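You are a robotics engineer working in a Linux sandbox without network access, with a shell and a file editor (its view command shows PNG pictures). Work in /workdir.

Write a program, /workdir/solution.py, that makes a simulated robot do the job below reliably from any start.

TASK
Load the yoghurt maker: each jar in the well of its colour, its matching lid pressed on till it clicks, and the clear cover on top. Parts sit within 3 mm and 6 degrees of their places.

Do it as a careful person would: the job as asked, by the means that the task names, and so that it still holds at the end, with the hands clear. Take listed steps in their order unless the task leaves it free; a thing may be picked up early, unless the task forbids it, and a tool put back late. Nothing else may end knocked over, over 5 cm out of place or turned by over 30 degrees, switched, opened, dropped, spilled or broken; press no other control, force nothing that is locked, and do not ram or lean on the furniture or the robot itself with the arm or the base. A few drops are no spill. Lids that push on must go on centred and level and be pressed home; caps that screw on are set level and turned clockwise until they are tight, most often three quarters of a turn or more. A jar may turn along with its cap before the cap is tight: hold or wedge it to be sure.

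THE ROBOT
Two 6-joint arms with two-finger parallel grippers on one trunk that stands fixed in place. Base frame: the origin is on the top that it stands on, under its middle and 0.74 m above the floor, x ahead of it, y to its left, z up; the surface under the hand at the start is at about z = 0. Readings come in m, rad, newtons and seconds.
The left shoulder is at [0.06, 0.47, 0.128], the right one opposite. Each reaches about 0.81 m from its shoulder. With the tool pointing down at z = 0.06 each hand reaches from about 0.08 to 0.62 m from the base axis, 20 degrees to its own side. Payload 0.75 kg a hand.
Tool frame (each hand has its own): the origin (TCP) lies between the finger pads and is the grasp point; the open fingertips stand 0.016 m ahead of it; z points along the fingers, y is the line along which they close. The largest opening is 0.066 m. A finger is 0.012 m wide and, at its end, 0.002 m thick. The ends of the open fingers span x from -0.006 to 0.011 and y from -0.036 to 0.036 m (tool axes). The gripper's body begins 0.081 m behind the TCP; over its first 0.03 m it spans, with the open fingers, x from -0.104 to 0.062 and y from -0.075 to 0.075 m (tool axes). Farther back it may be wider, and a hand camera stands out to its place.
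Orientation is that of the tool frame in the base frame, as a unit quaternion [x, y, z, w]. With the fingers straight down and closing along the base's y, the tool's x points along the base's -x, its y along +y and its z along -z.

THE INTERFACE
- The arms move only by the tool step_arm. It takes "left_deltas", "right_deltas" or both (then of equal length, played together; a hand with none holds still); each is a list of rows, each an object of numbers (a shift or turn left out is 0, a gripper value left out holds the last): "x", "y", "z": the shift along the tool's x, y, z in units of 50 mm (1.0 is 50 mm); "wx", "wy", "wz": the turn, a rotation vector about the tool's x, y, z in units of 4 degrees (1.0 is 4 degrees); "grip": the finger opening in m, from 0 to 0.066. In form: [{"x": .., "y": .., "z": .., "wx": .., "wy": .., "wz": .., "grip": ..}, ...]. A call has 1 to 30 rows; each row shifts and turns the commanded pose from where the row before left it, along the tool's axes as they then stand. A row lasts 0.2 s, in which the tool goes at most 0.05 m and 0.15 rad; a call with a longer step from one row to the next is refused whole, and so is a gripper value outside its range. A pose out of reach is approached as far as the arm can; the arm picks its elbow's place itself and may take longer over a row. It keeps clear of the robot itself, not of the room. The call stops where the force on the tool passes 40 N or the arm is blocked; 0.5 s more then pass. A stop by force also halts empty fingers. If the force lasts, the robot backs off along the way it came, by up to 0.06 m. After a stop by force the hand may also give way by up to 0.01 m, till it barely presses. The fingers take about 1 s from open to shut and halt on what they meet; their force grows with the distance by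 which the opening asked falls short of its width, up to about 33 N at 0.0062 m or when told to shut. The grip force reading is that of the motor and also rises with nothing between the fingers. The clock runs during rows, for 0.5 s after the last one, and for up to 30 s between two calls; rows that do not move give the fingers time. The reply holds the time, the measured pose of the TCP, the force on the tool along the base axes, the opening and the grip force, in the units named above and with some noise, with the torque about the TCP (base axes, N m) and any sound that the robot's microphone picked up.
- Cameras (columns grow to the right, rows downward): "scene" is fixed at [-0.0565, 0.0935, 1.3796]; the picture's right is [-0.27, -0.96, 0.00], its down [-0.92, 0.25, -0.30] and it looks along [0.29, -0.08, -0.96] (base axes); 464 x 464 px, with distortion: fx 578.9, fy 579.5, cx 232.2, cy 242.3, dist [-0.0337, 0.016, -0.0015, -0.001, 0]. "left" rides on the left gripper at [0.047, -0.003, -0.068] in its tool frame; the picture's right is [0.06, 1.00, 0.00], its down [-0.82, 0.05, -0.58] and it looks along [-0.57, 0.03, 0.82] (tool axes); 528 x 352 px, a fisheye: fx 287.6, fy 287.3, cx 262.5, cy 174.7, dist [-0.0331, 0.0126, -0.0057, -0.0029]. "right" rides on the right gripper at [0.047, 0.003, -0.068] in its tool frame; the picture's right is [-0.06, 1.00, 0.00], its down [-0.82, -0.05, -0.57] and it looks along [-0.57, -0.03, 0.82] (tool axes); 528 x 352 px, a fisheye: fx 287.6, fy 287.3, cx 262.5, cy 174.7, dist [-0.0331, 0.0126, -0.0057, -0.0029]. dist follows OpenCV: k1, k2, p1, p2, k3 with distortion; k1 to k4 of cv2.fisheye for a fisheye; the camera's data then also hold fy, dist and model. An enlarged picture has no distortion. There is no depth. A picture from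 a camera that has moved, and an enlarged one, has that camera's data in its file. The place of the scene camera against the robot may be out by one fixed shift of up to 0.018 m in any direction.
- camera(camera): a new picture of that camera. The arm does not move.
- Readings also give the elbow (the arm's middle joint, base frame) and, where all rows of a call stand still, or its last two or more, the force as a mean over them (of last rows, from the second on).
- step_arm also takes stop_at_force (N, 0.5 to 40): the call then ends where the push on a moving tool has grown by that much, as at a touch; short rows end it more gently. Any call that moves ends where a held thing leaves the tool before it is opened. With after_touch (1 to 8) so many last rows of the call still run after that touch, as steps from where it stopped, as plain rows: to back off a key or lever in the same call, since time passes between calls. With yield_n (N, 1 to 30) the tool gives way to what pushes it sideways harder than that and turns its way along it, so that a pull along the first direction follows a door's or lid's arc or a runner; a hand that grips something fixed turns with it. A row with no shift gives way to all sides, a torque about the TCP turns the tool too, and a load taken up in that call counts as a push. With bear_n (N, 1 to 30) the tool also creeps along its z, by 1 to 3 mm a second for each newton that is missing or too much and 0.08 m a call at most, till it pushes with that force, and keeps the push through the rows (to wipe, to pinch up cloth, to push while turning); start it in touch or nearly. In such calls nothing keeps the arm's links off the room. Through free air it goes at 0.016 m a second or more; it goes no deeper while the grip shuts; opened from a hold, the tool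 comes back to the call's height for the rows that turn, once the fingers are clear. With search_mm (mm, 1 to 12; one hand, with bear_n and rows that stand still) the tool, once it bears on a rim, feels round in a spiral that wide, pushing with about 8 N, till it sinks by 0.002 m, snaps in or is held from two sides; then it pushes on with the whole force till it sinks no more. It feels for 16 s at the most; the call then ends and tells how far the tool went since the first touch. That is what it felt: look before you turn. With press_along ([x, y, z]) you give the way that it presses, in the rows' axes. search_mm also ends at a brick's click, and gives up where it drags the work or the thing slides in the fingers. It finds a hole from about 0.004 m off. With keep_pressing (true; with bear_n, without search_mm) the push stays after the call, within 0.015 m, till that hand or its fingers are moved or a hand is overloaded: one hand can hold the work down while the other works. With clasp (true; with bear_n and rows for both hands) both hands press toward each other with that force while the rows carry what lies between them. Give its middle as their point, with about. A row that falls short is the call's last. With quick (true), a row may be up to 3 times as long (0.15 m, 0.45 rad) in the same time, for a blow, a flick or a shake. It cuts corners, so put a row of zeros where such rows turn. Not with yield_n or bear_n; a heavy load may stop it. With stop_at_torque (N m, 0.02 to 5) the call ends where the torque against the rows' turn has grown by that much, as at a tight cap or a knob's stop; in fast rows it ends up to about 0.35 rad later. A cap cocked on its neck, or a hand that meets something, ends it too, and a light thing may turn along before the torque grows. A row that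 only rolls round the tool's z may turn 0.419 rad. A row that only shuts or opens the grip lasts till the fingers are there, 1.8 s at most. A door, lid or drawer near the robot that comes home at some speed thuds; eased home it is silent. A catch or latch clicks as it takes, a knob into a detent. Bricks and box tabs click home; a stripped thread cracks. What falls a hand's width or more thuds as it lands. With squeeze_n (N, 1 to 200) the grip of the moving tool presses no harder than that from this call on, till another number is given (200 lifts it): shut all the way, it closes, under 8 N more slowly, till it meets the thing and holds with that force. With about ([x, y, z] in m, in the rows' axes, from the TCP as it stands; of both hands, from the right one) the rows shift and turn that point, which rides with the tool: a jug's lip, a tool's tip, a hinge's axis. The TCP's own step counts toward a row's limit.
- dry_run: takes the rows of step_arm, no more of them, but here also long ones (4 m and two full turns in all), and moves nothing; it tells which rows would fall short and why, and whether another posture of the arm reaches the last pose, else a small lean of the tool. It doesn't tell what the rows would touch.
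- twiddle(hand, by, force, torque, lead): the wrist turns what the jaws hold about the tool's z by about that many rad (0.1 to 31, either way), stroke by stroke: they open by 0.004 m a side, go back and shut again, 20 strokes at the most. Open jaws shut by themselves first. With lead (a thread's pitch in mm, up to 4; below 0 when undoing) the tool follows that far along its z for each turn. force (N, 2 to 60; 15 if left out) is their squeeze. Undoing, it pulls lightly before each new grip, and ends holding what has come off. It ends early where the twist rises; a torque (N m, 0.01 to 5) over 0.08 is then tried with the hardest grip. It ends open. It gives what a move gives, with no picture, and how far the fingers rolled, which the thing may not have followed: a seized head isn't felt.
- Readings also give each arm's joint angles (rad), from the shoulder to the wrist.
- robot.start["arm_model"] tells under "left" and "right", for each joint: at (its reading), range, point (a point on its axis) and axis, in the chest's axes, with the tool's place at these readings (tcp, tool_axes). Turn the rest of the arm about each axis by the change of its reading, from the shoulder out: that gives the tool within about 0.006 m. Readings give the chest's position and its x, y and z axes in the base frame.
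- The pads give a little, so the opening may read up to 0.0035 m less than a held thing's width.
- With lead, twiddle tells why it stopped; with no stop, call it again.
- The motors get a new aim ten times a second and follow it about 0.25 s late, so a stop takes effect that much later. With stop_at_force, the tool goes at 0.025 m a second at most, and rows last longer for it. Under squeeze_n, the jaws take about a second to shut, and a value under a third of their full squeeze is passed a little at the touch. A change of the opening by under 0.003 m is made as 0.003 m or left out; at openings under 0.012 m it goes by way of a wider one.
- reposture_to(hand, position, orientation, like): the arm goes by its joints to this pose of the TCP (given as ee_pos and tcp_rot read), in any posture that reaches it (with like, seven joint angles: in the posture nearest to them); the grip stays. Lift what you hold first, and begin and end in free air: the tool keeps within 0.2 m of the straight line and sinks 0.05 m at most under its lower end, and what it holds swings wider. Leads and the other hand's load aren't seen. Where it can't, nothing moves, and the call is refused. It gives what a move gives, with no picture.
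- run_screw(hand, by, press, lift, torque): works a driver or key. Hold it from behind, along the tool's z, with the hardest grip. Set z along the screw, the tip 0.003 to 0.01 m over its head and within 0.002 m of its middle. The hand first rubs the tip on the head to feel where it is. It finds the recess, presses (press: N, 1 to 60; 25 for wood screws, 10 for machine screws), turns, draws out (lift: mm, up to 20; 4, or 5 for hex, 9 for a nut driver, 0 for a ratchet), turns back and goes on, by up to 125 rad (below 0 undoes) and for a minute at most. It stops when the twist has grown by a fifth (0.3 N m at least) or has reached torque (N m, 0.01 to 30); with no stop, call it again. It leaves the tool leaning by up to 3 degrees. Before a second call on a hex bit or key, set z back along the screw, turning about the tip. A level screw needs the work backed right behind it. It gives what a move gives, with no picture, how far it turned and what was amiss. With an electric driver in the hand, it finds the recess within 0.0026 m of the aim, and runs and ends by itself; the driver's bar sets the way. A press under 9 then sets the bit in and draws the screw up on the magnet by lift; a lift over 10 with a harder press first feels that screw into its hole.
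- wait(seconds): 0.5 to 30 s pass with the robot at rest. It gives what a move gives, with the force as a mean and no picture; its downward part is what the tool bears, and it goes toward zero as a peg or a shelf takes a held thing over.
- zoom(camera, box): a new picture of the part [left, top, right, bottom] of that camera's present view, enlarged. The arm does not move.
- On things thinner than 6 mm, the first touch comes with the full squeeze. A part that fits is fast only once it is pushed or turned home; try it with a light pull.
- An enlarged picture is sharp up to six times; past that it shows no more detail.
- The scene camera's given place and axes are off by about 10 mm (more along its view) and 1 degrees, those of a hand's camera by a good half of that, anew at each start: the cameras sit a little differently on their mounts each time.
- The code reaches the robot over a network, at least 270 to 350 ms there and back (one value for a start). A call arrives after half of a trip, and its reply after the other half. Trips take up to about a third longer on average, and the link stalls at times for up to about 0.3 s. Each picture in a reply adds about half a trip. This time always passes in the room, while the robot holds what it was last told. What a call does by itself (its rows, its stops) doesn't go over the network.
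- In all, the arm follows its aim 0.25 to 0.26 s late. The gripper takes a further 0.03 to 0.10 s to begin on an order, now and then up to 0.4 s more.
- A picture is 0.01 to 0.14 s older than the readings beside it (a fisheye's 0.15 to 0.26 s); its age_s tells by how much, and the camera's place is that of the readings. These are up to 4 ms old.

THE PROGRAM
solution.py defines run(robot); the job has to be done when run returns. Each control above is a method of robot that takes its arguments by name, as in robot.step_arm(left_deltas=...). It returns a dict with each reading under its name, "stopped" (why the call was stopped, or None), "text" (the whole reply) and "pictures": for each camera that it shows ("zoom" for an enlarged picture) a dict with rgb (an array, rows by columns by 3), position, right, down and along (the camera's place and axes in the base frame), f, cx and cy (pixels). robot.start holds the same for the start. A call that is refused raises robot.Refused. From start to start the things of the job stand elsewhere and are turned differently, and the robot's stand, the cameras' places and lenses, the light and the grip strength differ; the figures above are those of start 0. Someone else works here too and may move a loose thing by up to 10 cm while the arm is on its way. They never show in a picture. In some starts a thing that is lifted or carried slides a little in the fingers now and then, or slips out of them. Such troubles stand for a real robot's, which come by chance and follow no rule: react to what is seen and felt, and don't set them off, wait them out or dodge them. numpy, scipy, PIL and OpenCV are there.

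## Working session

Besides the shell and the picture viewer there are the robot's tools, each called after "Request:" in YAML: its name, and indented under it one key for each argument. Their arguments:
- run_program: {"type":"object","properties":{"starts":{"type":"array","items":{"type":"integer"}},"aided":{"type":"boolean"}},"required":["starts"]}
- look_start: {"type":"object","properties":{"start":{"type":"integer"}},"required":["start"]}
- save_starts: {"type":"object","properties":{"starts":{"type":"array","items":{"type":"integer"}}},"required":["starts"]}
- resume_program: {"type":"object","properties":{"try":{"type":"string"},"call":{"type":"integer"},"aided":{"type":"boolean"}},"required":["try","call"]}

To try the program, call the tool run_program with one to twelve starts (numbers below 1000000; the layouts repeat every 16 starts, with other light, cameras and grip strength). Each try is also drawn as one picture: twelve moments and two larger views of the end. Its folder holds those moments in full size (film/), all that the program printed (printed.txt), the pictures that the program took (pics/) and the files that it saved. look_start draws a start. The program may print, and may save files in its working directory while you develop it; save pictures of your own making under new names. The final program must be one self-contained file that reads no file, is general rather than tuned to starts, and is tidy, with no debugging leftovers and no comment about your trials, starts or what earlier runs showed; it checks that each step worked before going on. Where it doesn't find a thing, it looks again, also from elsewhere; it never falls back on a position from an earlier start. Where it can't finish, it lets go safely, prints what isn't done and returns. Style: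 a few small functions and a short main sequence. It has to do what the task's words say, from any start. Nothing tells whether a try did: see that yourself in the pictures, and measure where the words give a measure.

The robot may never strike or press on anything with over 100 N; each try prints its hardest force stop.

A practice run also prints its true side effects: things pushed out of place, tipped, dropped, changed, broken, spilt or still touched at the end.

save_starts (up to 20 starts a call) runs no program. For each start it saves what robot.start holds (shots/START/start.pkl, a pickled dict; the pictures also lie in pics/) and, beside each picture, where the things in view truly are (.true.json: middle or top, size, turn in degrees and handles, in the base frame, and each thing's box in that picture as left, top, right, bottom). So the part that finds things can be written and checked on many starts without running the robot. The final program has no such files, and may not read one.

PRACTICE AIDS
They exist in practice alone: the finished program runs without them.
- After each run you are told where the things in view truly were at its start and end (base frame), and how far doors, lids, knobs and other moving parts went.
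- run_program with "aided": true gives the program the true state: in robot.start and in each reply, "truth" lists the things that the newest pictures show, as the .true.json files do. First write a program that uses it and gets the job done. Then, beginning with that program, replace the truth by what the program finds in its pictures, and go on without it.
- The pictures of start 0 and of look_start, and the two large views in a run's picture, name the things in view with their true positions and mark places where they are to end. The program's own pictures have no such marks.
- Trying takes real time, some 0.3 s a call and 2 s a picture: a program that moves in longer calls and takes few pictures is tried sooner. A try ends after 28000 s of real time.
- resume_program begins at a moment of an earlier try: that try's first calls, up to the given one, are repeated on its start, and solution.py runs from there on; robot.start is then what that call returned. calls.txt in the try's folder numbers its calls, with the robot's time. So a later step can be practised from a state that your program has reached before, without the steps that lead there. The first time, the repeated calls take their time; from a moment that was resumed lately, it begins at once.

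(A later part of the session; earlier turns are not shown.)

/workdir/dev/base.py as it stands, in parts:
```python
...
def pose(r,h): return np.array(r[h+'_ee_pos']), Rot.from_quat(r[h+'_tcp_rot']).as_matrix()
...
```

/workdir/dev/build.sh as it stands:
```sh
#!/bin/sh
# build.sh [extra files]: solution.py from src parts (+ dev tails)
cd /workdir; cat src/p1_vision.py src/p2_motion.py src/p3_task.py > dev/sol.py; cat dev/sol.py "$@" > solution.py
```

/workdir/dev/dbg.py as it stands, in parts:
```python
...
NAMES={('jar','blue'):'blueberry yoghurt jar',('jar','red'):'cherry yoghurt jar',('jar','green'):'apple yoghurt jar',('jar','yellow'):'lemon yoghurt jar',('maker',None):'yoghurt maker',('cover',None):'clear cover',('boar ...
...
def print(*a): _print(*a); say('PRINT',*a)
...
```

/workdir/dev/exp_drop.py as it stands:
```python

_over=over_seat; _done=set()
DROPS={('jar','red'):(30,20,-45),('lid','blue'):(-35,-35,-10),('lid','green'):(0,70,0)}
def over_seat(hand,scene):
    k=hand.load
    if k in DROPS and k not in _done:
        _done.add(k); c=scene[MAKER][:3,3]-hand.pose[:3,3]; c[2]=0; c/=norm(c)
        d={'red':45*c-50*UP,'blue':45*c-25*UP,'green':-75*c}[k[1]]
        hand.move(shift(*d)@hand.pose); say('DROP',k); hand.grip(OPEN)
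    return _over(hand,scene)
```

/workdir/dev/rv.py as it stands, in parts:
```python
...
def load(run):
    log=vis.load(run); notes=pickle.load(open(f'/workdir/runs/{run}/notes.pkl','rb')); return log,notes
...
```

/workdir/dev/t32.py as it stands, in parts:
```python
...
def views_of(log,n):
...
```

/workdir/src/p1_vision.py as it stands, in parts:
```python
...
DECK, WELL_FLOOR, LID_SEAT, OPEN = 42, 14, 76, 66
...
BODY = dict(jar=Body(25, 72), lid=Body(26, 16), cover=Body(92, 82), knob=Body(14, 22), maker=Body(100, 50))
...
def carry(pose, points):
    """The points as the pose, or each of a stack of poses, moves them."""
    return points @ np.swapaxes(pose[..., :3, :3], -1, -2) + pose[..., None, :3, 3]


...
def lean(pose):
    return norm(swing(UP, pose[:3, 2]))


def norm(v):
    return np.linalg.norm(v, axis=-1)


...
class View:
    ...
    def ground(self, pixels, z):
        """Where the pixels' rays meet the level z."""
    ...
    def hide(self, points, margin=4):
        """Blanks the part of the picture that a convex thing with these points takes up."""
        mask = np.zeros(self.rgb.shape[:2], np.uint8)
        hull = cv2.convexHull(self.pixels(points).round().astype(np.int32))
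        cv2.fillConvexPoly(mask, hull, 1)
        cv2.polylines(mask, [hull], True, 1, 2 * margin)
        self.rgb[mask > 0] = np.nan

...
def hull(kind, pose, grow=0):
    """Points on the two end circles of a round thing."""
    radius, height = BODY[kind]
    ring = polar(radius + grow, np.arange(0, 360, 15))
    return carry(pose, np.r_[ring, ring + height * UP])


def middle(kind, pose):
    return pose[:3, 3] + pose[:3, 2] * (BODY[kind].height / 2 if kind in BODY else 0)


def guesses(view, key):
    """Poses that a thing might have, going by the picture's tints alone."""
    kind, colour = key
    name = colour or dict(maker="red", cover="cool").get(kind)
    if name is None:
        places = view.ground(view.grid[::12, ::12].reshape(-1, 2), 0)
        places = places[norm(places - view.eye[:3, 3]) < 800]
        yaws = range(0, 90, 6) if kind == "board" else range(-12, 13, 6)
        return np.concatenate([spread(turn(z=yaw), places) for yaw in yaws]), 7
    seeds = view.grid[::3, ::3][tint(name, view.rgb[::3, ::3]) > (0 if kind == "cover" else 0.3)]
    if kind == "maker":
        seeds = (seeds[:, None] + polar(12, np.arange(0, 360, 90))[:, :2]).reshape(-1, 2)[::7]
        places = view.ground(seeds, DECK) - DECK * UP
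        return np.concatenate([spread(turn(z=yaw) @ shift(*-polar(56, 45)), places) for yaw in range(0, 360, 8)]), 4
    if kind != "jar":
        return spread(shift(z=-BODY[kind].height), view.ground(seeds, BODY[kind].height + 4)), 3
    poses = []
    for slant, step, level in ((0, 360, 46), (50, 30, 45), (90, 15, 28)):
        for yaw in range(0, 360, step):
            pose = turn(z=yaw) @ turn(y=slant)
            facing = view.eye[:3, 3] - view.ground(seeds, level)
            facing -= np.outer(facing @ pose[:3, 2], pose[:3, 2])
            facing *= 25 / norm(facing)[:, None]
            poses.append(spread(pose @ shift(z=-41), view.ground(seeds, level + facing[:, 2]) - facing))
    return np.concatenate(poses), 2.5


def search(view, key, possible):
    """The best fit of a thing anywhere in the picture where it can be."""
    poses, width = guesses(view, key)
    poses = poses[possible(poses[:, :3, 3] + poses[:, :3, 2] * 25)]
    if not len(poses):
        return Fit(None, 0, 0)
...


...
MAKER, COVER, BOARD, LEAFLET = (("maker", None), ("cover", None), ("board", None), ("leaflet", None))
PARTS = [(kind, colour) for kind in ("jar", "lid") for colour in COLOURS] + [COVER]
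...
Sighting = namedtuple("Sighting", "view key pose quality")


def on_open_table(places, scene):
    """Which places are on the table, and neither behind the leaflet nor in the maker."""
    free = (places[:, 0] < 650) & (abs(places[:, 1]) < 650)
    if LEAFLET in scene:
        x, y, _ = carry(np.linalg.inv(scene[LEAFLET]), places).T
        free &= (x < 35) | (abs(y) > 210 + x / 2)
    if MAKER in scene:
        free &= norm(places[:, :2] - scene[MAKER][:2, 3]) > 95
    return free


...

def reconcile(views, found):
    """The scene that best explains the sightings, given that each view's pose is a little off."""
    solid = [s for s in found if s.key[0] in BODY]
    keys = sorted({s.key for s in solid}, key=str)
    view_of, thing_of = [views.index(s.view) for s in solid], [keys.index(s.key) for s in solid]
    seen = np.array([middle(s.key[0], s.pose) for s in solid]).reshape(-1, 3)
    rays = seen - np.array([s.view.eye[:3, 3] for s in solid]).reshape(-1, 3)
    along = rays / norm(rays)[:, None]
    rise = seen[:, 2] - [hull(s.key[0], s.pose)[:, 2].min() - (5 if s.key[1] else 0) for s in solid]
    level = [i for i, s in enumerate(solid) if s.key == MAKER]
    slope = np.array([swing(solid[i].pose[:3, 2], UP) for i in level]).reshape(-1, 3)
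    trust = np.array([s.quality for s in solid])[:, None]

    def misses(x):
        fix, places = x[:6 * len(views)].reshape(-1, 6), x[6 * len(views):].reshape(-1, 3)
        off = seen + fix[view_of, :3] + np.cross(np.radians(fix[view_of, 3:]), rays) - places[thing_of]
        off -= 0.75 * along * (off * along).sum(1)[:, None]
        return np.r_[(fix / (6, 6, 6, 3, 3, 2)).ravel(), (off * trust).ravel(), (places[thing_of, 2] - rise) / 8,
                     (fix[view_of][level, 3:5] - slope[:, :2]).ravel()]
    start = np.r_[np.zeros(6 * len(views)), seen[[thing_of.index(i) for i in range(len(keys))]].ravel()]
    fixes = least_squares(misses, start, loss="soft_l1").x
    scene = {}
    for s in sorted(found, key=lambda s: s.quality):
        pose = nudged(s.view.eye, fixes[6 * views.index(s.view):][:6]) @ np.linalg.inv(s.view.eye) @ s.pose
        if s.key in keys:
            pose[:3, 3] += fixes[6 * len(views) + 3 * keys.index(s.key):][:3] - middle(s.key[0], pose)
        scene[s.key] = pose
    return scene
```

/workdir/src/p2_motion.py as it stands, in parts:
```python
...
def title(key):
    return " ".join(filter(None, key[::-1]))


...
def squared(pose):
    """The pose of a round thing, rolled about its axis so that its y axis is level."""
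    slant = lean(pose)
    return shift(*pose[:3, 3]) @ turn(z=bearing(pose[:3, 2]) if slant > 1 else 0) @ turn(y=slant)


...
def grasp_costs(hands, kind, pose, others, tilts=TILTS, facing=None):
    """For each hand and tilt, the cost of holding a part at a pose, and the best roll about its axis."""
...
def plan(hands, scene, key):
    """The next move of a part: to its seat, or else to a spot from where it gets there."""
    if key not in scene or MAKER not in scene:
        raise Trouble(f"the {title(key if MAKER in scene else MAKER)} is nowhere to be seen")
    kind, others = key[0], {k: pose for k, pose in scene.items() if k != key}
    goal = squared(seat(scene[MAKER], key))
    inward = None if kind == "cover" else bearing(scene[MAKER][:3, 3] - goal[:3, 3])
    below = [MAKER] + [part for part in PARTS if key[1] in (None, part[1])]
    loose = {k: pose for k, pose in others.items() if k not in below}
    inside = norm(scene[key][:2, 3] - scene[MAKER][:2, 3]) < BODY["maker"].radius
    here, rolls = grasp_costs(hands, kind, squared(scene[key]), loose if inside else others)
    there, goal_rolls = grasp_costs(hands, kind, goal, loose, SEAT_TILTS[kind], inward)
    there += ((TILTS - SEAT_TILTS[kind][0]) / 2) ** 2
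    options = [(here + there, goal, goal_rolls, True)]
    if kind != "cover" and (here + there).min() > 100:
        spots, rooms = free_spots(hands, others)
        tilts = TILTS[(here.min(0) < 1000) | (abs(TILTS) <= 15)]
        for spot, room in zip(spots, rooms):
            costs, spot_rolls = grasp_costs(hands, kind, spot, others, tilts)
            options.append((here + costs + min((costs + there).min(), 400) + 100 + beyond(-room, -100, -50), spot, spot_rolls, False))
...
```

Request:
run_program:
  starts: [70,79,64]
  aided: true

```text
start 70: the program ran to its end; ended at 766 s after 426 calls; force stops 0; side effects: none; picture: runs/018_start70/film.png
truly, at the start (base frame, m): yoghurt maker middle [0.286, 0.021, 0.025], turned -90.0 degrees; cherry yoghurt jar middle [0.468, 0.27, 0.046], turned 130.0 degrees; blueberry yoghurt jar middle [0.411, 0.382, 0.046], turned 87.0 degrees; lemon yoghurt jar middle [0.344, 0.367, 0.046], turned -90.0 degrees; apple yoghurt jar middle [0.369, 0.29, 0.046], turned 75.0 degrees; clear cover middle [0.254, -0.258, 0.041], turned -102.0 degrees; red jar lid middle [0.357, 0.212, 0.018], turned 107.0 degrees; blue jar lid middle [0.247, 0.178, 0.018], turned -101.0 degrees; yellow jar lid middle [0.261, 0.367, 0.018], turned 90.0 degrees; green jar lid middle [0.24, 0.284, 0.018], turned -46.0 degrees; yoghurt board middle [0.344, 0.284, 0.005], turned -90.0 degrees; light switch rocker middle [0.735, 0.5, 0.353], turned to -7.0 degrees (shut -7.0, open 7.0)
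truly, at the end (base frame, m): yoghurt maker middle [0.286, 0.021, 0.025], turned -90.0 degrees; cherry yoghurt jar middle [0.325, -0.017, 0.05], turned -134.0 degrees; blueberry yoghurt jar middle [0.326, 0.06, 0.05], turned -78.0 degrees; lemon yoghurt jar middle [0.247, 0.06, 0.05], turned -127.0 degrees; apple yoghurt jar middle [0.247, -0.019, 0.05], turned 164.0 degrees; clear cover middle [0.254, -0.258, 0.041], turned -102.0 degrees; red jar lid middle [0.357, 0.212, 0.018], turned 107.0 degrees; blue jar lid middle [0.271, 0.013, 0.068], turned 82.0 degrees; yellow jar lid middle [0.261, 0.367, 0.018], turned 90.0 degrees; green jar lid middle [0.24, 0.284, 0.018], turned -46.0 degrees; yoghurt board middle [0.344, 0.284, 0.005], turned -90.0 degrees
truly, parts that move: light switch rocker turns from -7 (shut) to 7 (open) degrees: -7 at the start, -7 to -7 on the way, -7 at the end
Setback: the red jar left the hand
Setback: the red jar is nowhere to be seen
Setback: the blue lid left the hand
Setback: the blue lid is nowhere to be seen
Setback: no safe way to take the blue lid
Setback: no safe way to take the blue lid
Setback: the blue lid is not where it was
Not done: blue lid, red lid, green lid, yellow lid, cover

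start 79: the program ran to its end; ended at 458 s after 227 calls; force stops 0; side effects: none; picture: runs/018_start79/film.png
truly, at the start (base frame, m): yoghurt maker middle [0.325, 0.015, 0.025], turned -90.0 degrees; cherry yoghurt jar middle [0.442, 0.198, 0.046], turned -88.0 degrees; blueberry yoghurt jar middle [0.421, 0.403, 0.046], turned -34.0 degrees; lemon yoghurt jar middle [0.346, 0.381, 0.046], turned -169.0 degrees; apple yoghurt jar middle [0.456, 0.311, 0.046], turned -79.0 degrees; clear cover middle [0.247, -0.26, 0.041], turned 42.0 degrees; red jar lid middle [0.366, 0.177, 0.018], turned 37.0 degrees; blue jar lid middle [0.245, 0.16, 0.016], turned -12.0 degrees; yellow jar lid middle [0.221, 0.357, 0.016], turned -68.0 degrees; green jar lid middle [0.308, 0.274, 0.018], turned 111.0 degrees; yoghurt board middle [0.356, 0.279, 0.005], turned -88.0 degrees; yoghurt leaflet middle [0.598, -0.095, 0.133], turned -95.0 degrees
truly, at the end (base frame, m): yoghurt maker middle [0.325, 0.015, 0.025], turned -90.0 degrees; cherry yoghurt jar middle [0.338, 0.011, 0.078], turned 176.0 degrees; blueberry yoghurt jar middle [0.364, 0.053, 0.05], turned -154.0 degrees; lemon yoghurt jar middle [0.346, 0.381, 0.046], turned -169.0 degrees; apple yoghurt jar middle [0.456, 0.311, 0.046], turned -79.0 degrees; clear cover middle [0.247, -0.26, 0.041], turned 42.0 degrees; red jar lid middle [0.367, 0.177, 0.018], turned 37.0 degrees; blue jar lid middle [0.245, 0.16, 0.016], turned -12.0 degrees; yellow jar lid middle [0.221, 0.357, 0.016], turned -68.0 degrees; green jar lid middle [0.308, 0.274, 0.018], turned 111.0 degrees; yoghurt board middle [0.356, 0.279, 0.005], turned -88.0 degrees
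truly, parts that move: light switch rocker turns from -7 (shut) to 7 (open) degrees: -7 at the start, -7 to -7 on the way, -7 at the end
Setback: the red jar left the hand
Setback: the red jar is nowhere to be seen
Setback: the red jar is nowhere to be seen
Setback: the red jar is nowhere to be seen
Setback: the red jar is not where it was
Not done: red jar, green jar, yellow jar, blue lid, red lid, green lid, yellow lid, cover

start 64: the program ran to its end; ended at 582 s after 283 calls; force stops 0; side effects: none; picture: runs/018_start64/film.png
truly, at the start (base frame, m): yoghurt maker middle [0.29, -0.129, 0.025], turned -93.0 degrees; cherry yoghurt jar middle [0.333, 0.187, 0.046], turned -177.0 degrees; blueberry yoghurt jar middle [0.421, 0.289, 0.046], turned 14.0 degrees; lemon yoghurt jar middle [0.345, 0.258, 0.046], turned -90.0 degrees; apple yoghurt jar middle [0.424, 0.205, 0.046], turned -81.0 degrees; clear cover middle [0.35, -0.419, 0.041], turned -4.0 degrees; red jar lid middle [0.29, 0.058, 0.018], turned -100.0 degrees; blue jar lid middle [0.467, 0.094, 0.018], turned -58.0 degrees; yellow jar lid middle [0.262, 0.258, 0.018], turned 90.0 degrees; green jar lid middle [0.262, 0.175, 0.018], turned 90.0 degrees; yoghurt leaflet middle [0.615, -0.085, 0.133], turned -90.0 degrees; yoghurt board middle [0.345, 0.175, 0.005], turned -90.0 degrees; light switch rocker middle [0.735, 0.4, 0.353], turned to -7.0 degrees (shut -7.0, open 7.0)
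truly, at the end (base frame, m): yoghurt maker middle [0.291, -0.129, 0.025], turned -93.0 degrees; cherry yoghurt jar middle [0.296, -0.138, 0.078], turned 84.0 degrees; blueberry yoghurt jar middle [0.333, -0.091, 0.05], turned 120.0 degrees; lemon yoghurt jar middle [0.345, 0.258, 0.046], turned -90.0 degrees; apple yoghurt jar middle [0.424, 0.205, 0.046], turned -81.0 degrees; clear cover middle [0.35, -0.419, 0.041], turned -4.0 degrees; red jar lid middle [0.29, 0.058, 0.018], turned -100.0 degrees; blue jar lid middle [0.467, 0.094, 0.018], turned -58.0 degrees; yellow jar lid middle [0.262, 0.258, 0.018], turned 90.0 degrees; green jar lid middle [0.262, 0.175, 0.018], turned 90.0 degrees; yoghurt board middle [0.345, 0.175, 0.005], turned -90.0 degrees
truly, parts that move: light switch rocker turns from -7 (shut) to 7 (open) degrees: -7 at the start, -7 to -7 on the way, -7 at the end
Setback: the red jar left the hand
Setback: the red jar is nowhere to be seen
Setback: the red jar is not where it was
Setback: the red jar is not where it was
Setback: the red jar is not where it was
Not done: red jar, green jar, yellow jar, blue lid, red lid, green lid, yellow lid, cover
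```

```bash
cd /workdir && python - <<'E'
p=open('src/p1_vision.py').read()
p=p.replace('''def guesses(view, key):
    """Poses that a thing might have, going by the picture's tints alone."""''','''def guesses(view, key, floor):
    """Poses that a thing on a floor might have, going by the picture's tints alone."""''')
p=p.replace("view.ground(seeds, BODY[kind].height + 4)), 3","view.ground(seeds, floor + BODY[kind].height + 4)), 3")
p=p.replace("facing = view.eye[:3, 3] - view.ground(seeds, level)","facing = view.eye[:3, 3] - view.ground(seeds, floor + level)")
p=p.replace("view.ground(seeds, level + facing[:, 2])","view.ground(seeds, floor + level + facing[:, 2])")
p=p.replace('''def search(view, key, possible):
    """The best fit of a thing anywhere in the picture where it can be."""
    poses, width = guesses(view, key)
''','''def search(view, key, possible, floor=0):
    """The best fit of a thing anywhere in the picture where it can be."""
    poses, width = guesses(view, key, floor)
''')
p=p.replace('''Sighting = namedtuple("Sighting", "view key pose quality")''','''Sighting = namedtuple("Sighting", "view key pose quality floor")''')
old=p[p.index("def on_open_table("):p.index("def reconcile(")]
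new='''def in_maker(places, scene):
    return norm(places[..., :2] - (scene[MAKER][:2, 3] if MAKER in scene else np.inf)) < 95


def on_open_table(places, scene):
    """Which places are on the table, and neither behind the leaflet nor in the maker."""
    free = (places[:, 0] < 650) & (abs(places[:, 1]) < 650) & ~in_maker(places, scene)
    if LEAFLET in scene:
        x, y, _ = carry(np.linalg.inv(scene[LEAFLET]), places).T
        free &= (x < 35) | (abs(y) > 210 + x / 2)
    return free


def sightings(views, keys, thorough):
    """Where the views show each of the things; what is found is blanked out for the later ones.

    A thorough search is content with less likeness, and looks onto the maker's deck too."""
    found, scene = [], {}
    for key in sorted(keys, key=lambda key: list(SURE).index(key[0])):
        areas = [(0, on_open_table)] + [(DECK, in_maker)] * (thorough and key in PARTS)
        tries = [(floor, [search(view, key, lambda places: area(places, scene), floor) for view in views]) for floor, area in areas]
        floor, fits = max(tries, key=lambda pair: max(fit.quality for fit in pair[1]))
        best, sure = max(fits, key=lambda fit: fit.quality), SURE[key[0]] * (0.6 if thorough else 1)
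        if best.quality < sure:
            continue
        scene[key] = best.pose
        for view, fit in zip(views, fits):
            if fit.quality > 0.7 * sure and norm(fit.pose[:3, 3] - best.pose[:3, 3]) < 75:
                found.append(Sighting(view, key, fit.pose, fit.quality, floor))
                if key[0] == "lid" or key == MAKER and not thorough:
                    view.hide(hull(key[0], fit.pose), 1)
    return found


'''
p=p.replace(old,new)
p=p.replace("[:, 2].min() - (5 if s.key[1] else 0) for s in solid]","[:, 2].min() - (s.floor or 5 * bool(s.key[1])) for s in solid]")
open('src/p1_vision.py','w').write(p)
p=open('src/p2_motion.py').read()
p=p.replace('''    inside = norm(scene[key][:2, 3] - scene[MAKER][:2, 3]) < BODY["maker"].radius
    here, rolls = grasp_costs(hands, kind, squared(scene[key]), loose if inside else others)
''','''    here, rolls = grasp_costs(hands, kind, squared(scene[key]), loose if in_maker(scene[key][:3, 3], scene) else others)
''')
open('src/p2_motion.py','w').write(p)
E
dev/build.sh dev/dbg.py dev/exp_drop.py; cat > dev/t37.py <<'E'
from t32 import *
for run,j,first in [(a.split(',')[0],int(a.split(',')[1]),int(a.split(',')[2])) for a in sys.argv[1:]]:
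    log,notes=load(run); n=[n for n in notes if n[1]=='scene'][j]; V=views_of(log,n); T={t['name']:t for x in log[:n[0]+1] for t in x[2].get('truth',[])}
    t0=time.time(); F=sightings(V,PARTS[first:]+[MAKER,BOARD,LEAFLET],True); S=reconcile(V,F); print(run,len(V),'%.0fs'%(time.time()-t0))
    for k in PARTS[first:]+[MAKER]:
        q=[int(100*s.quality) for s in F if s.key==k]; e=middle(k[0],S[k])-1000*np.array(T[NAMES[k]]['centre']) if k in S else None
        if k==PARTS[first] or e is None or norm(e)>20: print('  ',title(k),q,{s.floor for s in F if s.key==k},e,lean(S[k]) if k in S else '',T[NAMES[k]]['tilt'])
E
cd dev; python t37.py 018_start79,2,1 018_start64,2,1 & python t37.py 018_start70,2,1 018_start70,4,4; wait; grep "^\[" ../runs/018_start70/trace.txt | grep -E "PLAN|DROP|PRINT|SEATED" | cut -c1-120 | head -12
```

```text
018_start70 16 24s
   red jar [19, 20, 22, 16, 14] {42} [ 2.3 -0.3  0.8] 0.27224144116907345 0
018_start70 16 14s
   blue lid [30, 22] {42} [  7.5 -12.6 -11.6] 17.113689913059268 117
018_start79 16 23s
   red jar [] set() None  0
018_start64 16 25s
   red jar [21, 17, 16, 17, 12] {42} [ 5.1 -9.3  2.8] 1.2613279938686646 0
[21] PLAN blue jar left tilt 10 roll 30 to [331.3  62.4  15.3] final cost [18.8 10.3]
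[51]  SEATED True blue jar [-0.6 -0.3 -0.9] t0.8 true [ 0.4 -0.6  0. ] t0
[51] PLAN red jar left tilt 15 roll 240 to [327.8 -26.   18.5] final cost [42.   5.7]
[66] DROP ('jar', 'red')
[67] PRINT Setback: the red jar left the hand
[107] PRINT Setback: the red jar is nowhere to be seen
[144] PLAN red jar right tilt 15 roll 75 to [328.1 -18.3  15.1] final cost [7.9 3.7]
[146] PLAN red jar right tilt 15 roll 180 to [328.1 -18.3  15.1] final cost [13.6  9.4]
[184]  SEATED True red jar [-1.2  0.7 -0. ] t1.6 true [-0.6  1.6  0. ] t0
[184] PLAN green jar left tilt 15 roll 285 to [248.7  -2.5  11.8] final cost [12.   6.3]
[218]  SEATED True green jar [ 1.   0.2 -0.2] t1.1 true [ 0.6 -0.4  0. ] t0
[218] PLAN yellow jar left tilt 15 roll 0 to [238.1  53.3  12.8] final cost [14.   3.5]
```

```bash
cd /workdir && cat dev/build.sh && wc -l src/*.py dev/dbg.py && cat src/p1_vision.py
```

```text
#!/bin/sh
# build.sh [extra files]: solution.py from src parts (+ dev tails)
cd /workdir; cat src/p1_vision.py src/p2_motion.py src/p3_task.py > dev/sol.py; cat dev/sol.py "$@" > solution.py
  480 src/p1_vision.py
  284 src/p2_motion.py
  290 src/p3_task.py
   60 dev/dbg.py
 1114 total
"""Loads the yoghurt maker: the jars into their wells, the lids onto the jars, the cover on top.

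Things are found by fitting their outlines to the hand cameras' pictures, and every approach is
steered by what the hand's own camera sees. Lengths are in mm, angles in degrees, poses are 4 x 4.
"""
from collections import namedtuple
from contextlib import suppress

import cv2
import numpy as np
from scipy.optimize import least_squares
from scipy.spatial.transform import Rotation

COLOURS = ("blue", "red", "green", "yellow")
WELL_ANGLE = dict(blue=135, red=45, green=-45, yellow=-135)
DECK, WELL_FLOOR, LID_SEAT, OPEN = 42, 14, 76, 66
Body = namedtuple("Body", "radius height")
BODY = dict(jar=Body(25, 72), lid=Body(26, 16), cover=Body(92, 82), knob=Body(14, 22), maker=Body(100, 50))
UP = np.array([0.0, 0.0, 1.0])


# ---------------------------------------------------------------- poses

def shift(x=0.0, y=0.0, z=0.0):
    pose = np.eye(4)
    pose[:3, 3] = x, y, z
    return pose


def turn(x=0.0, y=0.0, z=0.0):
    pose = np.eye(4)
    pose[:3, :3] = Rotation.from_rotvec([x, y, z], degrees=True).as_matrix()
    return pose


def carry(pose, points):
    """The points as the pose, or each of a stack of poses, moves them."""
    return points @ np.swapaxes(pose[..., :3, :3], -1, -2) + pose[..., None, :3, 3]


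def nudged(pose, step):
    """The pose shifted by step[:3] and turned about its own origin by step[3:], in base axes."""
    return shift(*(pose[:3, 3] + step[:3])) @ turn(*step[3:]) @ shift(*-pose[:3, 3]) @ pose


def gap(a, b):
    """The step that nudges pose a onto pose b."""
    spin = Rotation.from_matrix(b[:3, :3] @ a[:3, :3].T).as_rotvec(degrees=True)
    return np.r_[b[:3, 3] - a[:3, 3], spin]


def swing(a, b):
    """The shortest turn from direction a to direction b, as a rotation vector."""
    axis = np.cross(a, b)
    return axis / (norm(axis) + 1e-9) * np.degrees(np.arctan2(norm(axis), a @ b))


def lean(pose):
    return norm(swing(UP, pose[:3, 2]))


def norm(v):
    return np.linalg.norm(v, axis=-1)


def polar(radius, angle):
    angle = np.radians(angle)
    return np.stack([radius * np.cos(angle), radius * np.sin(angle), 0 * angle], -1)


def bearing(v):
    return np.degrees(np.arctan2(v[..., 1], v[..., 0]))


def wrap(angle):
    return (angle + 180) % 360 - 180


def well(maker, colour, height):
    return maker @ shift(*polar(56, WELL_ANGLE[colour]) + height * UP)


# ---------------------------------------------------------------- outlines
# An outline is a list of strokes, a part's top first. A stroke has the tint that lies on its left, and a function
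# that gives its points, in the thing's frame, for a stack of eye places.

def tint(name, rgb):
    """How much pixels show a tint, whatever the light's strength."""
    r, g, b = np.moveaxis(np.log(rgb + 12), -1, 0)
    if name == "red":
        return r - g - 0.6 * np.maximum(g - b, 0)
    if name == "green":
        return g - np.maximum(r - 0.1, b + 0.1)
    if name == "blue":
        return b - np.maximum(r, g)
    if name == "yellow":
        return g - b - np.maximum(1.4 * (r - g), 5 * (g - r) + 0.3)
    if name == "dark":
        return -(r + g + b) / 4
    if name == "cool":
        return b - r
    if name == "pale":
        return np.where((r - b > 0.25) & (abs(g - r + 0.3) < 0.25), 3 * (g - r), np.nan)
    return -(np.maximum(np.maximum(r, g), b) - np.minimum(np.minimum(r, g), b))


TINT_FLOOR = dict(red=0.2, green=0.05, blue=0.05, yellow=0.2, grey=-0.6)
Stroke = namedtuple("Stroke", "tint points crisp", defaults=[False])


def line(a, b, count=12):
    return lambda eye: np.linspace(a, b, count) + 0 * eye[:, None]


def disc(radius, z, centre=(0, 0, 0), count=40):
    """A circle that is seen from above."""
    ring = polar(radius, np.linspace(0, 360, count, endpoint=False)) + centre + z * UP
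    return lambda eye: ring + np.where(eye[:, 2] - z > 0.3 * norm(eye), 0, np.nan)[:, None, None]


def wall(radius, start, end, count=12, least=-1):
    """A line on the side of a cylinder, its ends (across, z) with across from -1 to 1 as seen.

    It doesn't count where the eye grazes the side at less than least (a sine)."""
    across, z = np.linspace(start, end, count).T

    def points(eye):
        out = norm(eye[:, :2])
        half = np.degrees(np.arccos(np.minimum(1, radius / (out + 1e-9))))
        seen = np.where(out - radius > least * norm(eye - z.mean() * UP), 0, np.nan)
        return polar(radius, bearing(eye)[:, None] + half[:, None] * across) + (z + seen[:, None])[..., None] * UP
    return points


def rear(radius, z, count=60):
    """The far part of a cylinder's top edge, where it is the silhouette."""
    def points(eye):
        half = np.degrees(np.arccos(np.minimum(1, radius / (norm(eye[:, :2]) + 1e-9))))
        return polar(radius, bearing(eye)[:, None] + np.linspace(half, 360 - half, count, axis=1)) + z * UP
    return points


def jar_outline(colour):
    """The yoghurt's surface, the label, and the yoghurt's sides and foot."""
    corners = [(-1, 28), (1, 28), (1, 54), (-1, 54), (-1, 28)]
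    label = [Stroke(colour, wall(25.2, a, b, 16 if a[1] == b[1] else 6, 0.06)) for a, b in zip(corners, corners[1:])]
    brim = wall(20.3, (0.9, 68), (-0.9, 68), 14, 0.3)
    yoghurt = [wall(22.7, (-0.9, 4.5), (0.9, 4.5), 16, 0.1), wall(22.7, (-1, 26), (-1, 5), 6, 0.4), wall(22.7, (1, 5), (1, 26), 6, 0.4),
               lambda eye: brim(eye) + np.where(eye[:, 2] - 68 < 0.1 * norm(eye), 0, np.nan)[:, None, None]]
    return [Stroke("grey", disc(20.3, 68), True)] + label + [Stroke("grey", points) for points in yoghurt]


def lid_outline(colour):
    return [Stroke(colour, disc(25.1, 16, count=60), True), Stroke(colour, wall(26, (-0.85, 0), (0.85, 0), 24))]


def maker_outline(radius, z):
    """The rim, and a coloured circle at each well: the ring on the deck, or the lid's top."""
    circles = [Stroke(c, disc(radius, z, polar(56, WELL_ANGLE[c]))) for c in COLOURS]
    return circles + [Stroke("grey", disc(100, 50, count=100))]


def cover_outline():
    return [Stroke("dark", disc(12.1, 82), True), Stroke("dark", rear(14, 80, 24)), Stroke("dark", wall(14, (-0.9, 60), (0.9, 60))),
            Stroke("cool", rear(86, 60.5)), Stroke("cool", wall(92, (-1, 0), (1, 0), 20))]


def sheet_outline(name, corners):
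    return [Stroke(name, line(a, b, 20)) for a, b in zip(corners, corners[1:])]


FINGER_EDGE = np.array([(16.7, 48.3, -20.6), (9, 34.3, 16), (9, 33, 16), (-1.1, 33, 16),
                        (-11.3, 35.3, -17.6), (-20.8, 37.6, -47.3)])
FINGER_ROOT = np.array([(28, 58, -35), (28, 78, -35), (30, 85, -60), (-35, 38, -66)])


def finger(points, side, width):
    return ((points + (0, (width - OPEN) / 2, 0)) * (1, side, 1))[::-side]


def finger_outline(width):
    edges = [finger(FINGER_EDGE, side, width) for side in (-1, 1)]
    return [Stroke("dark", line(b, a)) for e in edges for a, b in zip(e, e[1:]) if norm(a - b) > 5]


OUTLINE = {("jar", c): jar_outline(c) for c in COLOURS} | {("lid", c): lid_outline(c) for c in COLOURS} | {
    ("maker", None): maker_outline(33, DECK),
    ("cover", None): cover_outline(),
    ("board", None): sheet_outline("pale", [(125, 125, 10), (-125, 125, 10), (-125, -125, 10), (125, -125, 10), (125, 125, 10)]),
    ("leaflet", None): sheet_outline("grey", [(67, 210, 132), (0, 210, 0), (0, -210, 0), (67, -210, 132)]),
}
LOADED_MAKER = maker_outline(25.5, LID_SEAT + 16)


# ---------------------------------------------------------------- pictures

Fit = namedtuple("Fit", "pose support quality")


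class View:
    """One picture of a hand camera, with the camera's pose."""

    def __init__(self, picture, eye):
        self.eye = eye
        self.focal = np.array([picture["f"], picture["fy"]])
        self.centre = np.array([picture["cx"], picture["cy"]])
        self.dist = picture["dist"]
        self.rgb = cv2.GaussianBlur(picture["rgb"].astype(np.float32), (0, 0), 0.7)
        self.grid = np.stack(np.meshgrid(*map(np.arange, self.rgb.shape[1::-1])), -1)
        self.rgb[norm(self.grid - self.centre) > 285] = np.nan

    def _bend(self, angle):
        return 1 + sum(k * angle ** (2 * i + 2) for i, k in enumerate(self.dist))

    def pixels(self, points):
        p = (points - self.eye[:3, 3]) @ self.eye[:3, :3]
        off = norm(p[..., :2]) + 1e-9
        angle = np.minimum(np.arctan2(off, p[..., 2]), 1.4)
        return p[..., :2] * (angle * self._bend(angle) / off)[..., None] * self.focal + self.centre

    def ground(self, pixels, z):
        """Where the pixels' rays meet the level z."""
        p = (pixels - self.centre) / self.focal
        off = angle = norm(p) + 1e-9
        for _ in range(4):
            angle = off / self._bend(angle)
        rays = np.c_[p * (np.sin(angle) / off)[:, None], np.cos(angle)] @ self.eye[:3, :3].T
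        return self.eye[:3, 3] + rays * ((z - self.eye[2, 3]) / np.minimum(rays[:, 2], -0.05))[:, None]

    def colours(self, pixels):
        flat = np.nan_to_num(pixels, nan=-9).astype(np.float32).reshape(len(pixels), -1, 2)
        return np.concatenate([cv2.remap(self.rgb, flat[i:i + 30000], None, cv2.INTER_LINEAR, borderValue=(np.nan,) * 3)
                               for i in range(0, len(flat), 30000)])

    def hide(self, points, margin=4):
        """Blanks the part of the picture that a convex thing with these points takes up."""
        mask = np.zeros(self.rgb.shape[:2], np.uint8)
        hull = cv2.convexHull(self.pixels(points).round().astype(np.int32))
        cv2.fillConvexPoly(mask, hull, 1)
        cv2.polylines(mask, [hull], True, 1, 2 * margin)
        self.rgb[mask > 0] = np.nan

    def trace(self, stroke, poses):
        """A stroke's points, pixels, outward normals and pixel spacing, for a stack of poses."""
        points = stroke.points(carry(np.linalg.inv(poses), self.eye[None, :3, 3])[:, 0])
        pixels = self.pixels(carry(poses, points))
        along = np.gradient(pixels, axis=1)
        length = norm(along) + 1e-9
        return points, pixels, along[..., ::-1] * (-1, 1) / length[..., None], length

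    def contrast(self, outline, poses, width):
        """For each pose, how well the tints just inside and outside its outline agree with it."""
        agree, seen = {}, {}
        for stroke in outline:
            _, pixels, normal, length = self.trace(stroke, poses)
            inside, outside = (tint(stroke.tint, self.colours(pixels + s * width * normal)) for s in (-1, 1))
            fall = inside - np.maximum(outside, TINT_FLOOR.get(stroke.tint, -9))
            weight, group = np.minimum(length, 3), stroke.tint in COLOURS
            agree[group] = agree.get(group, 0) + np.nansum(np.clip(fall / 0.25, -0.5, 1) * weight, 1)
            seen[group] = seen.get(group, 10) + np.nansum(np.where(np.isnan(fall), 0.4, 1) * weight, 1)
        return np.prod([np.maximum(agree[g] / seen[g], 0.01) for g in agree], 0) ** (1 / len(agree))

    def edges(self, stroke, pose, reach):
        """Looks across a stroke for its edge: points, edge pixels, normals, and strengths."""
        points, pixels, normal, length = (a[0] for a in self.trace(stroke, pose[None]))
        steps = np.arange(-reach - 4.5, reach + 4.6, 0.5)
        across = pixels[:, None] + normal[:, None] * steps[:, None]
        rgb = np.mean([self.colours(across + k * normal[:, None, ::-1] * (-1, 1)) for k in (-1, 0, 1)], 0)
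        value = np.log(rgb + 12) if stroke.crisp else tint(stroke.tint, rgb)
        fall = value[:, :-6] - value[:, 6:]
        fall = np.nan_to_num(norm(fall) if stroke.crisp else fall)
        fall = fall[:, 6:-6] - np.maximum(0, np.minimum(fall[:, :-12], fall[:, 12:]))
        if stroke.crisp:
            fall[np.cumsum(np.minimum(0, np.diff(fall, prepend=0)) * (fall > 0.1), 1) < -0.04] = 0
        best = (fall * np.exp(-0.5 * (steps[9:-9] / reach) ** 2)).argmax(1)
        rows = np.arange(len(best))
        near = rgb[rows[:, None], best[:, None] + np.arange(5, 14)]
        jump = near[:, 0] - near[:, -1]
        share = ((near - near[:, -1:]) * jump[:, None]).sum(2) / ((jump ** 2).sum(1)[:, None] + 1e-6)
        offset = steps[best + 5] + 0.5 * (np.clip(share, 0, 1).sum(1) - 0.5)
        strength = np.where(np.isnan(rgb[:, len(steps) // 2 - 5:len(steps) // 2 + 6]).any((1, 2)), np.nan, fall[rows, best])
        return points, pixels + normal * offset[:, None], normal, strength, np.minimum(length / 3, 1)

    def fit(self, outline, guess, slack, reaches=(7, 5, 3, 2)):
        """Draws a pose onto the edges near its outline; slack is the trust in the guess (mm, deg)."""
        pose, slack = guess, np.repeat(slack, 3)
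        for reach in reaches:
            found = zip(*(self.edges(stroke, pose, reach) for stroke in outline))
            points, target, normal, strength, weight = map(np.concatenate, found)
            good = (strength > 0.08) & np.isfinite(target[:, 0])

            def misses(poses):
                return ((self.pixels(carry(poses, points[good])) - target[good]) * normal[good]).sum(-1)
            for spread in (reach, reach / 2, reach / 4):
                miss = misses(pose)
                slope = (misses(np.array([nudged(pose, 0.01 * e) for e in np.eye(6)])) - miss) / 0.01
                pull = slope * weight[good] / (1 + (miss / spread) ** 2) ** 2
                step = np.linalg.solve(pull @ slope.T + np.diag(slack ** -2.0), gap(pose, guess) / slack ** 2 - pull @ miss)
                pose = nudged(pose, step)
        self.debug = points, target, good, misses(pose)
        support = weight[good][abs(misses(pose)) < 1].sum() / (weight[np.isfinite(strength)].sum() + 3)
        return Fit(pose, support, support * self.contrast(outline, pose[None], 2)[0])

    def best(self, outline, poses, width, slack):
        """The best of the fits that start from the few most likely of many poses."""
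        fits, score = [], self.contrast(outline, poses, width)
        marks = carry(poses, np.array([(30, 0, 0), (0, 0, 60)]))
        for _ in range(4):
            likely = score.argmax()
            fits.append(self.fit(outline, poses[likely], slack))
            score[norm(marks - marks[likely]).max(1) < 8] = 0
        return max(fits, key=lambda fit: fit.quality)


def spread(pose, places):
    """Copies of a pose, shifted by each of the places."""
    poses = np.tile(pose, (len(places), 1, 1))
    poses[:, :3, 3] += places
    return poses


def lattice(*axes):
    return np.stack(np.meshgrid(*axes, indexing="ij"), -1).reshape(-1, len(axes))


def camera_pose(picture):
    pose = shift(*1000 * np.array(picture["position"]))
    pose[:3, :3] = Rotation.from_matrix(np.array([picture[k] for k in ("right", "down", "along")]).T).as_matrix()
    return pose


def tool_pose(reading, side):
    pose = shift(*1000 * np.array(reading[side + "_ee_pos"]))
    pose[:3, :3] = Rotation.from_quat(reading[side + "_tcp_rot"]).as_matrix()
    return pose


def measure_mount(picture, nominal, width):
    """The camera's pose in the tool frame, from where the fingers show."""
    view, steps = View(picture, nominal), np.arange(-14, 15, 2)
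    fit = view.best(finger_outline(width), spread(np.eye(4), lattice(steps, steps, steps)), 4, (6, 0.4))
    return fit._replace(pose=np.linalg.inv(fit.pose) @ nominal)


def snapshot(picture, nominal, mount, width):
    """A view with the fingers blanked out, and the tool's pose at that moment."""
    tool = camera_pose(picture) @ np.linalg.inv(nominal)
    view = View(picture, tool @ mount)
    for side in (-1, 1):
        view.hide(carry(tool, finger(np.r_[FINGER_EDGE, FINGER_ROOT], side, width)), 2)
    view.tool = tool
    return view


def hull(kind, pose, grow=0):
    """Points on the two end circles of a round thing."""
    radius, height = BODY[kind]
    ring = polar(radius + grow, np.arange(0, 360, 15))
    return carry(pose, np.r_[ring, ring + height * UP])


def middle(kind, pose):
    return pose[:3, 3] + pose[:3, 2] * (BODY[kind].height / 2 if kind in BODY else 0)


def guesses(view, key, floor):
    """Poses that a thing on a floor might have, going by the picture's tints alone."""
    kind, colour = key
    name = colour or dict(maker="red", cover="cool").get(kind)
    if name is None:
        places = view.ground(view.grid[::12, ::12].reshape(-1, 2), 0)
        places = places[norm(places - view.eye[:3, 3]) < 800]
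        yaws = range(0, 90, 6) if kind == "board" else range(-12, 13, 6)
        return np.concatenate([spread(turn(z=yaw), places) for yaw in yaws]), 7
    seeds = view.grid[::3, ::3][tint(name, view.rgb[::3, ::3]) > (0 if kind == "cover" else 0.3)]
    if kind == "maker":
        seeds = (seeds[:, None] + polar(12, np.arange(0, 360, 90))[:, :2]).reshape(-1, 2)[::7]
        places = view.ground(seeds, DECK) - DECK * UP
        return np.concatenate([spread(turn(z=yaw) @ shift(*-polar(56, 45)), places) for yaw in range(0, 360, 8)]), 4
    if kind != "jar":
        return spread(shift(z=-BODY[kind].height), view.ground(seeds, floor + BODY[kind].height + 4)), 3
    poses = []
    for slant, step, level in ((0, 360, 46), (50, 30, 45), (90, 15, 28)):
        for yaw in range(0, 360, step):
            pose = turn(z=yaw) @ turn(y=slant)
            facing = view.eye[:3, 3] - view.ground(seeds, floor + level)
            facing -= np.outer(facing @ pose[:3, 2], pose[:3, 2])
            facing *= 25 / norm(facing)[:, None]
            poses.append(spread(pose @ shift(z=-41), view.ground(seeds, floor + level + facing[:, 2]) - facing))
    return np.concatenate(poses), 2.5


def search(view, key, possible, floor=0):
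    """The best fit of a thing anywhere in the picture where it can be."""
    poses, width = guesses(view, key, floor)
    poses = poses[possible(poses[:, :3, 3] + poses[:, :3, 2] * 25)]
    if not len(poses):
        return Fit(None, 0, 0)
    return view.best(OUTLINE[key], poses, width, (15, 3 if key[1] is None else 15))


def track(view, outline, guess, span, slack):
    """The best fit of an outline within span of a guessed pose."""
    steps = np.arange(-span, span + 0.1, 3)
    poses = spread(guess, lattice(steps, steps, steps[abs(steps) < 16][::2]))
    near, far = view.fit(outline, guess, slack), view.best(outline, poses, 3.5, slack)
    return far if far.support > near.support + 0.04 else near


# ---------------------------------------------------------------- the scene
# A scene maps each thing's key, (kind, colour), to its pose.

MAKER, COVER, BOARD, LEAFLET = (("maker", None), ("cover", None), ("board", None), ("leaflet", None))
PARTS = [(kind, colour) for kind in ("jar", "lid") for colour in COLOURS] + [COVER]
SURE = dict(leaflet=0.4, maker=0.2, board=0.2, cover=0.3, lid=0.45, jar=0.25)
Sighting = namedtuple("Sighting", "view key pose quality floor")


def in_maker(places, scene):
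    return norm(places[..., :2] - (scene[MAKER][:2, 3] if MAKER in scene else np.inf)) < 95


def on_open_table(places, scene):
    """Which places are on the table, and neither behind the leaflet nor in the maker."""
    free = (places[:, 0] < 650) & (abs(places[:, 1]) < 650) & ~in_maker(places, scene)
    if LEAFLET in scene:
        x, y, _ = carry(np.linalg.inv(scene[LEAFLET]), places).T
        free &= (x < 35) | (abs(y) > 210 + x / 2)
    return free


def sightings(views, keys, thorough):
    """Where the views show each of the things; what is found is blanked out for the later ones.

    A thorough search is content with less likeness, and looks onto the maker's deck too."""
    found, scene = [], {}
    for key in sorted(keys, key=lambda key: list(SURE).index(key[0])):
        areas = [(0, on_open_table)] + [(DECK, in_maker)] * (thorough and key in PARTS)
        tries = [(floor, [search(view, key, lambda places: area(places, scene), floor) for view in views]) for floor, area in areas]
        floor, fits = max(tries, key=lambda pair: max(fit.quality for fit in pair[1]))
        best, sure = max(fits, key=lambda fit: fit.quality), SURE[key[0]] * (0.6 if thorough else 1)
        if best.quality < sure:
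            continue
        scene[key] = best.pose
        for view, fit in zip(views, fits):
            if fit.quality > 0.7 * sure and norm(fit.pose[:3, 3] - best.pose[:3, 3]) < 75:
                found.append(Sighting(view, key, fit.pose, fit.quality, floor))
                if key[0] == "lid" or key == MAKER and not thorough:
                    view.hide(hull(key[0], fit.pose), 1)
    return found


def reconcile(views, found):
    """The scene that best explains the sightings, given that each view's pose is a little off."""
    solid = [s for s in found if s.key[0] in BODY]
    keys = sorted({s.key for s in solid}, key=str)
    view_of, thing_of = [views.index(s.view) for s in solid], [keys.index(s.key) for s in solid]
    seen = np.array([middle(s.key[0], s.pose) for s in solid]).reshape(-1, 3)
    rays = seen - np.array([s.view.eye[:3, 3] for s in solid]).reshape(-1, 3)
    along = rays / norm(rays)[:, None]
    rise = seen[:, 2] - [hull(s.key[0], s.pose)[:, 2].min() - (s.floor or 5 * bool(s.key[1])) for s in solid]
    level = [i for i, s in enumerate(solid) if s.key == MAKER]
    slope = np.array([swing(solid[i].pose[:3, 2], UP) for i in level]).reshape(-1, 3)
    trust = np.array([s.quality for s in solid])[:, None]

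    def misses(x):
        fix, places = x[:6 * len(views)].reshape(-1, 6), x[6 * len(views):].reshape(-1, 3)
        off = seen + fix[view_of, :3] + np.cross(np.radians(fix[view_of, 3:]), rays) - places[thing_of]
        off -= 0.75 * along * (off * along).sum(1)[:, None]
        return np.r_[(fix / (6, 6, 6, 3, 3, 2)).ravel(), (off * trust).ravel(), (places[thing_of, 2] - rise) / 8,
                     (fix[view_of][level, 3:5] - slope[:, :2]).ravel()]
    start = np.r_[np.zeros(6 * len(views)), seen[[thing_of.index(i) for i in range(len(keys))]].ravel()]
    fixes = least_squares(misses, start, loss="soft_l1").x
    scene = {}
    for s in sorted(found, key=lambda s: s.quality):
        pose = nudged(s.view.eye, fixes[6 * views.index(s.view):][:6]) @ np.linalg.inv(s.view.eye) @ s.pose
        if s.key in keys:
            pose[:3, 3] += fixes[6 * len(views) + 3 * keys.index(s.key):][:3] - middle(s.key[0], pose)
        scene[s.key] = pose
    return scene
```

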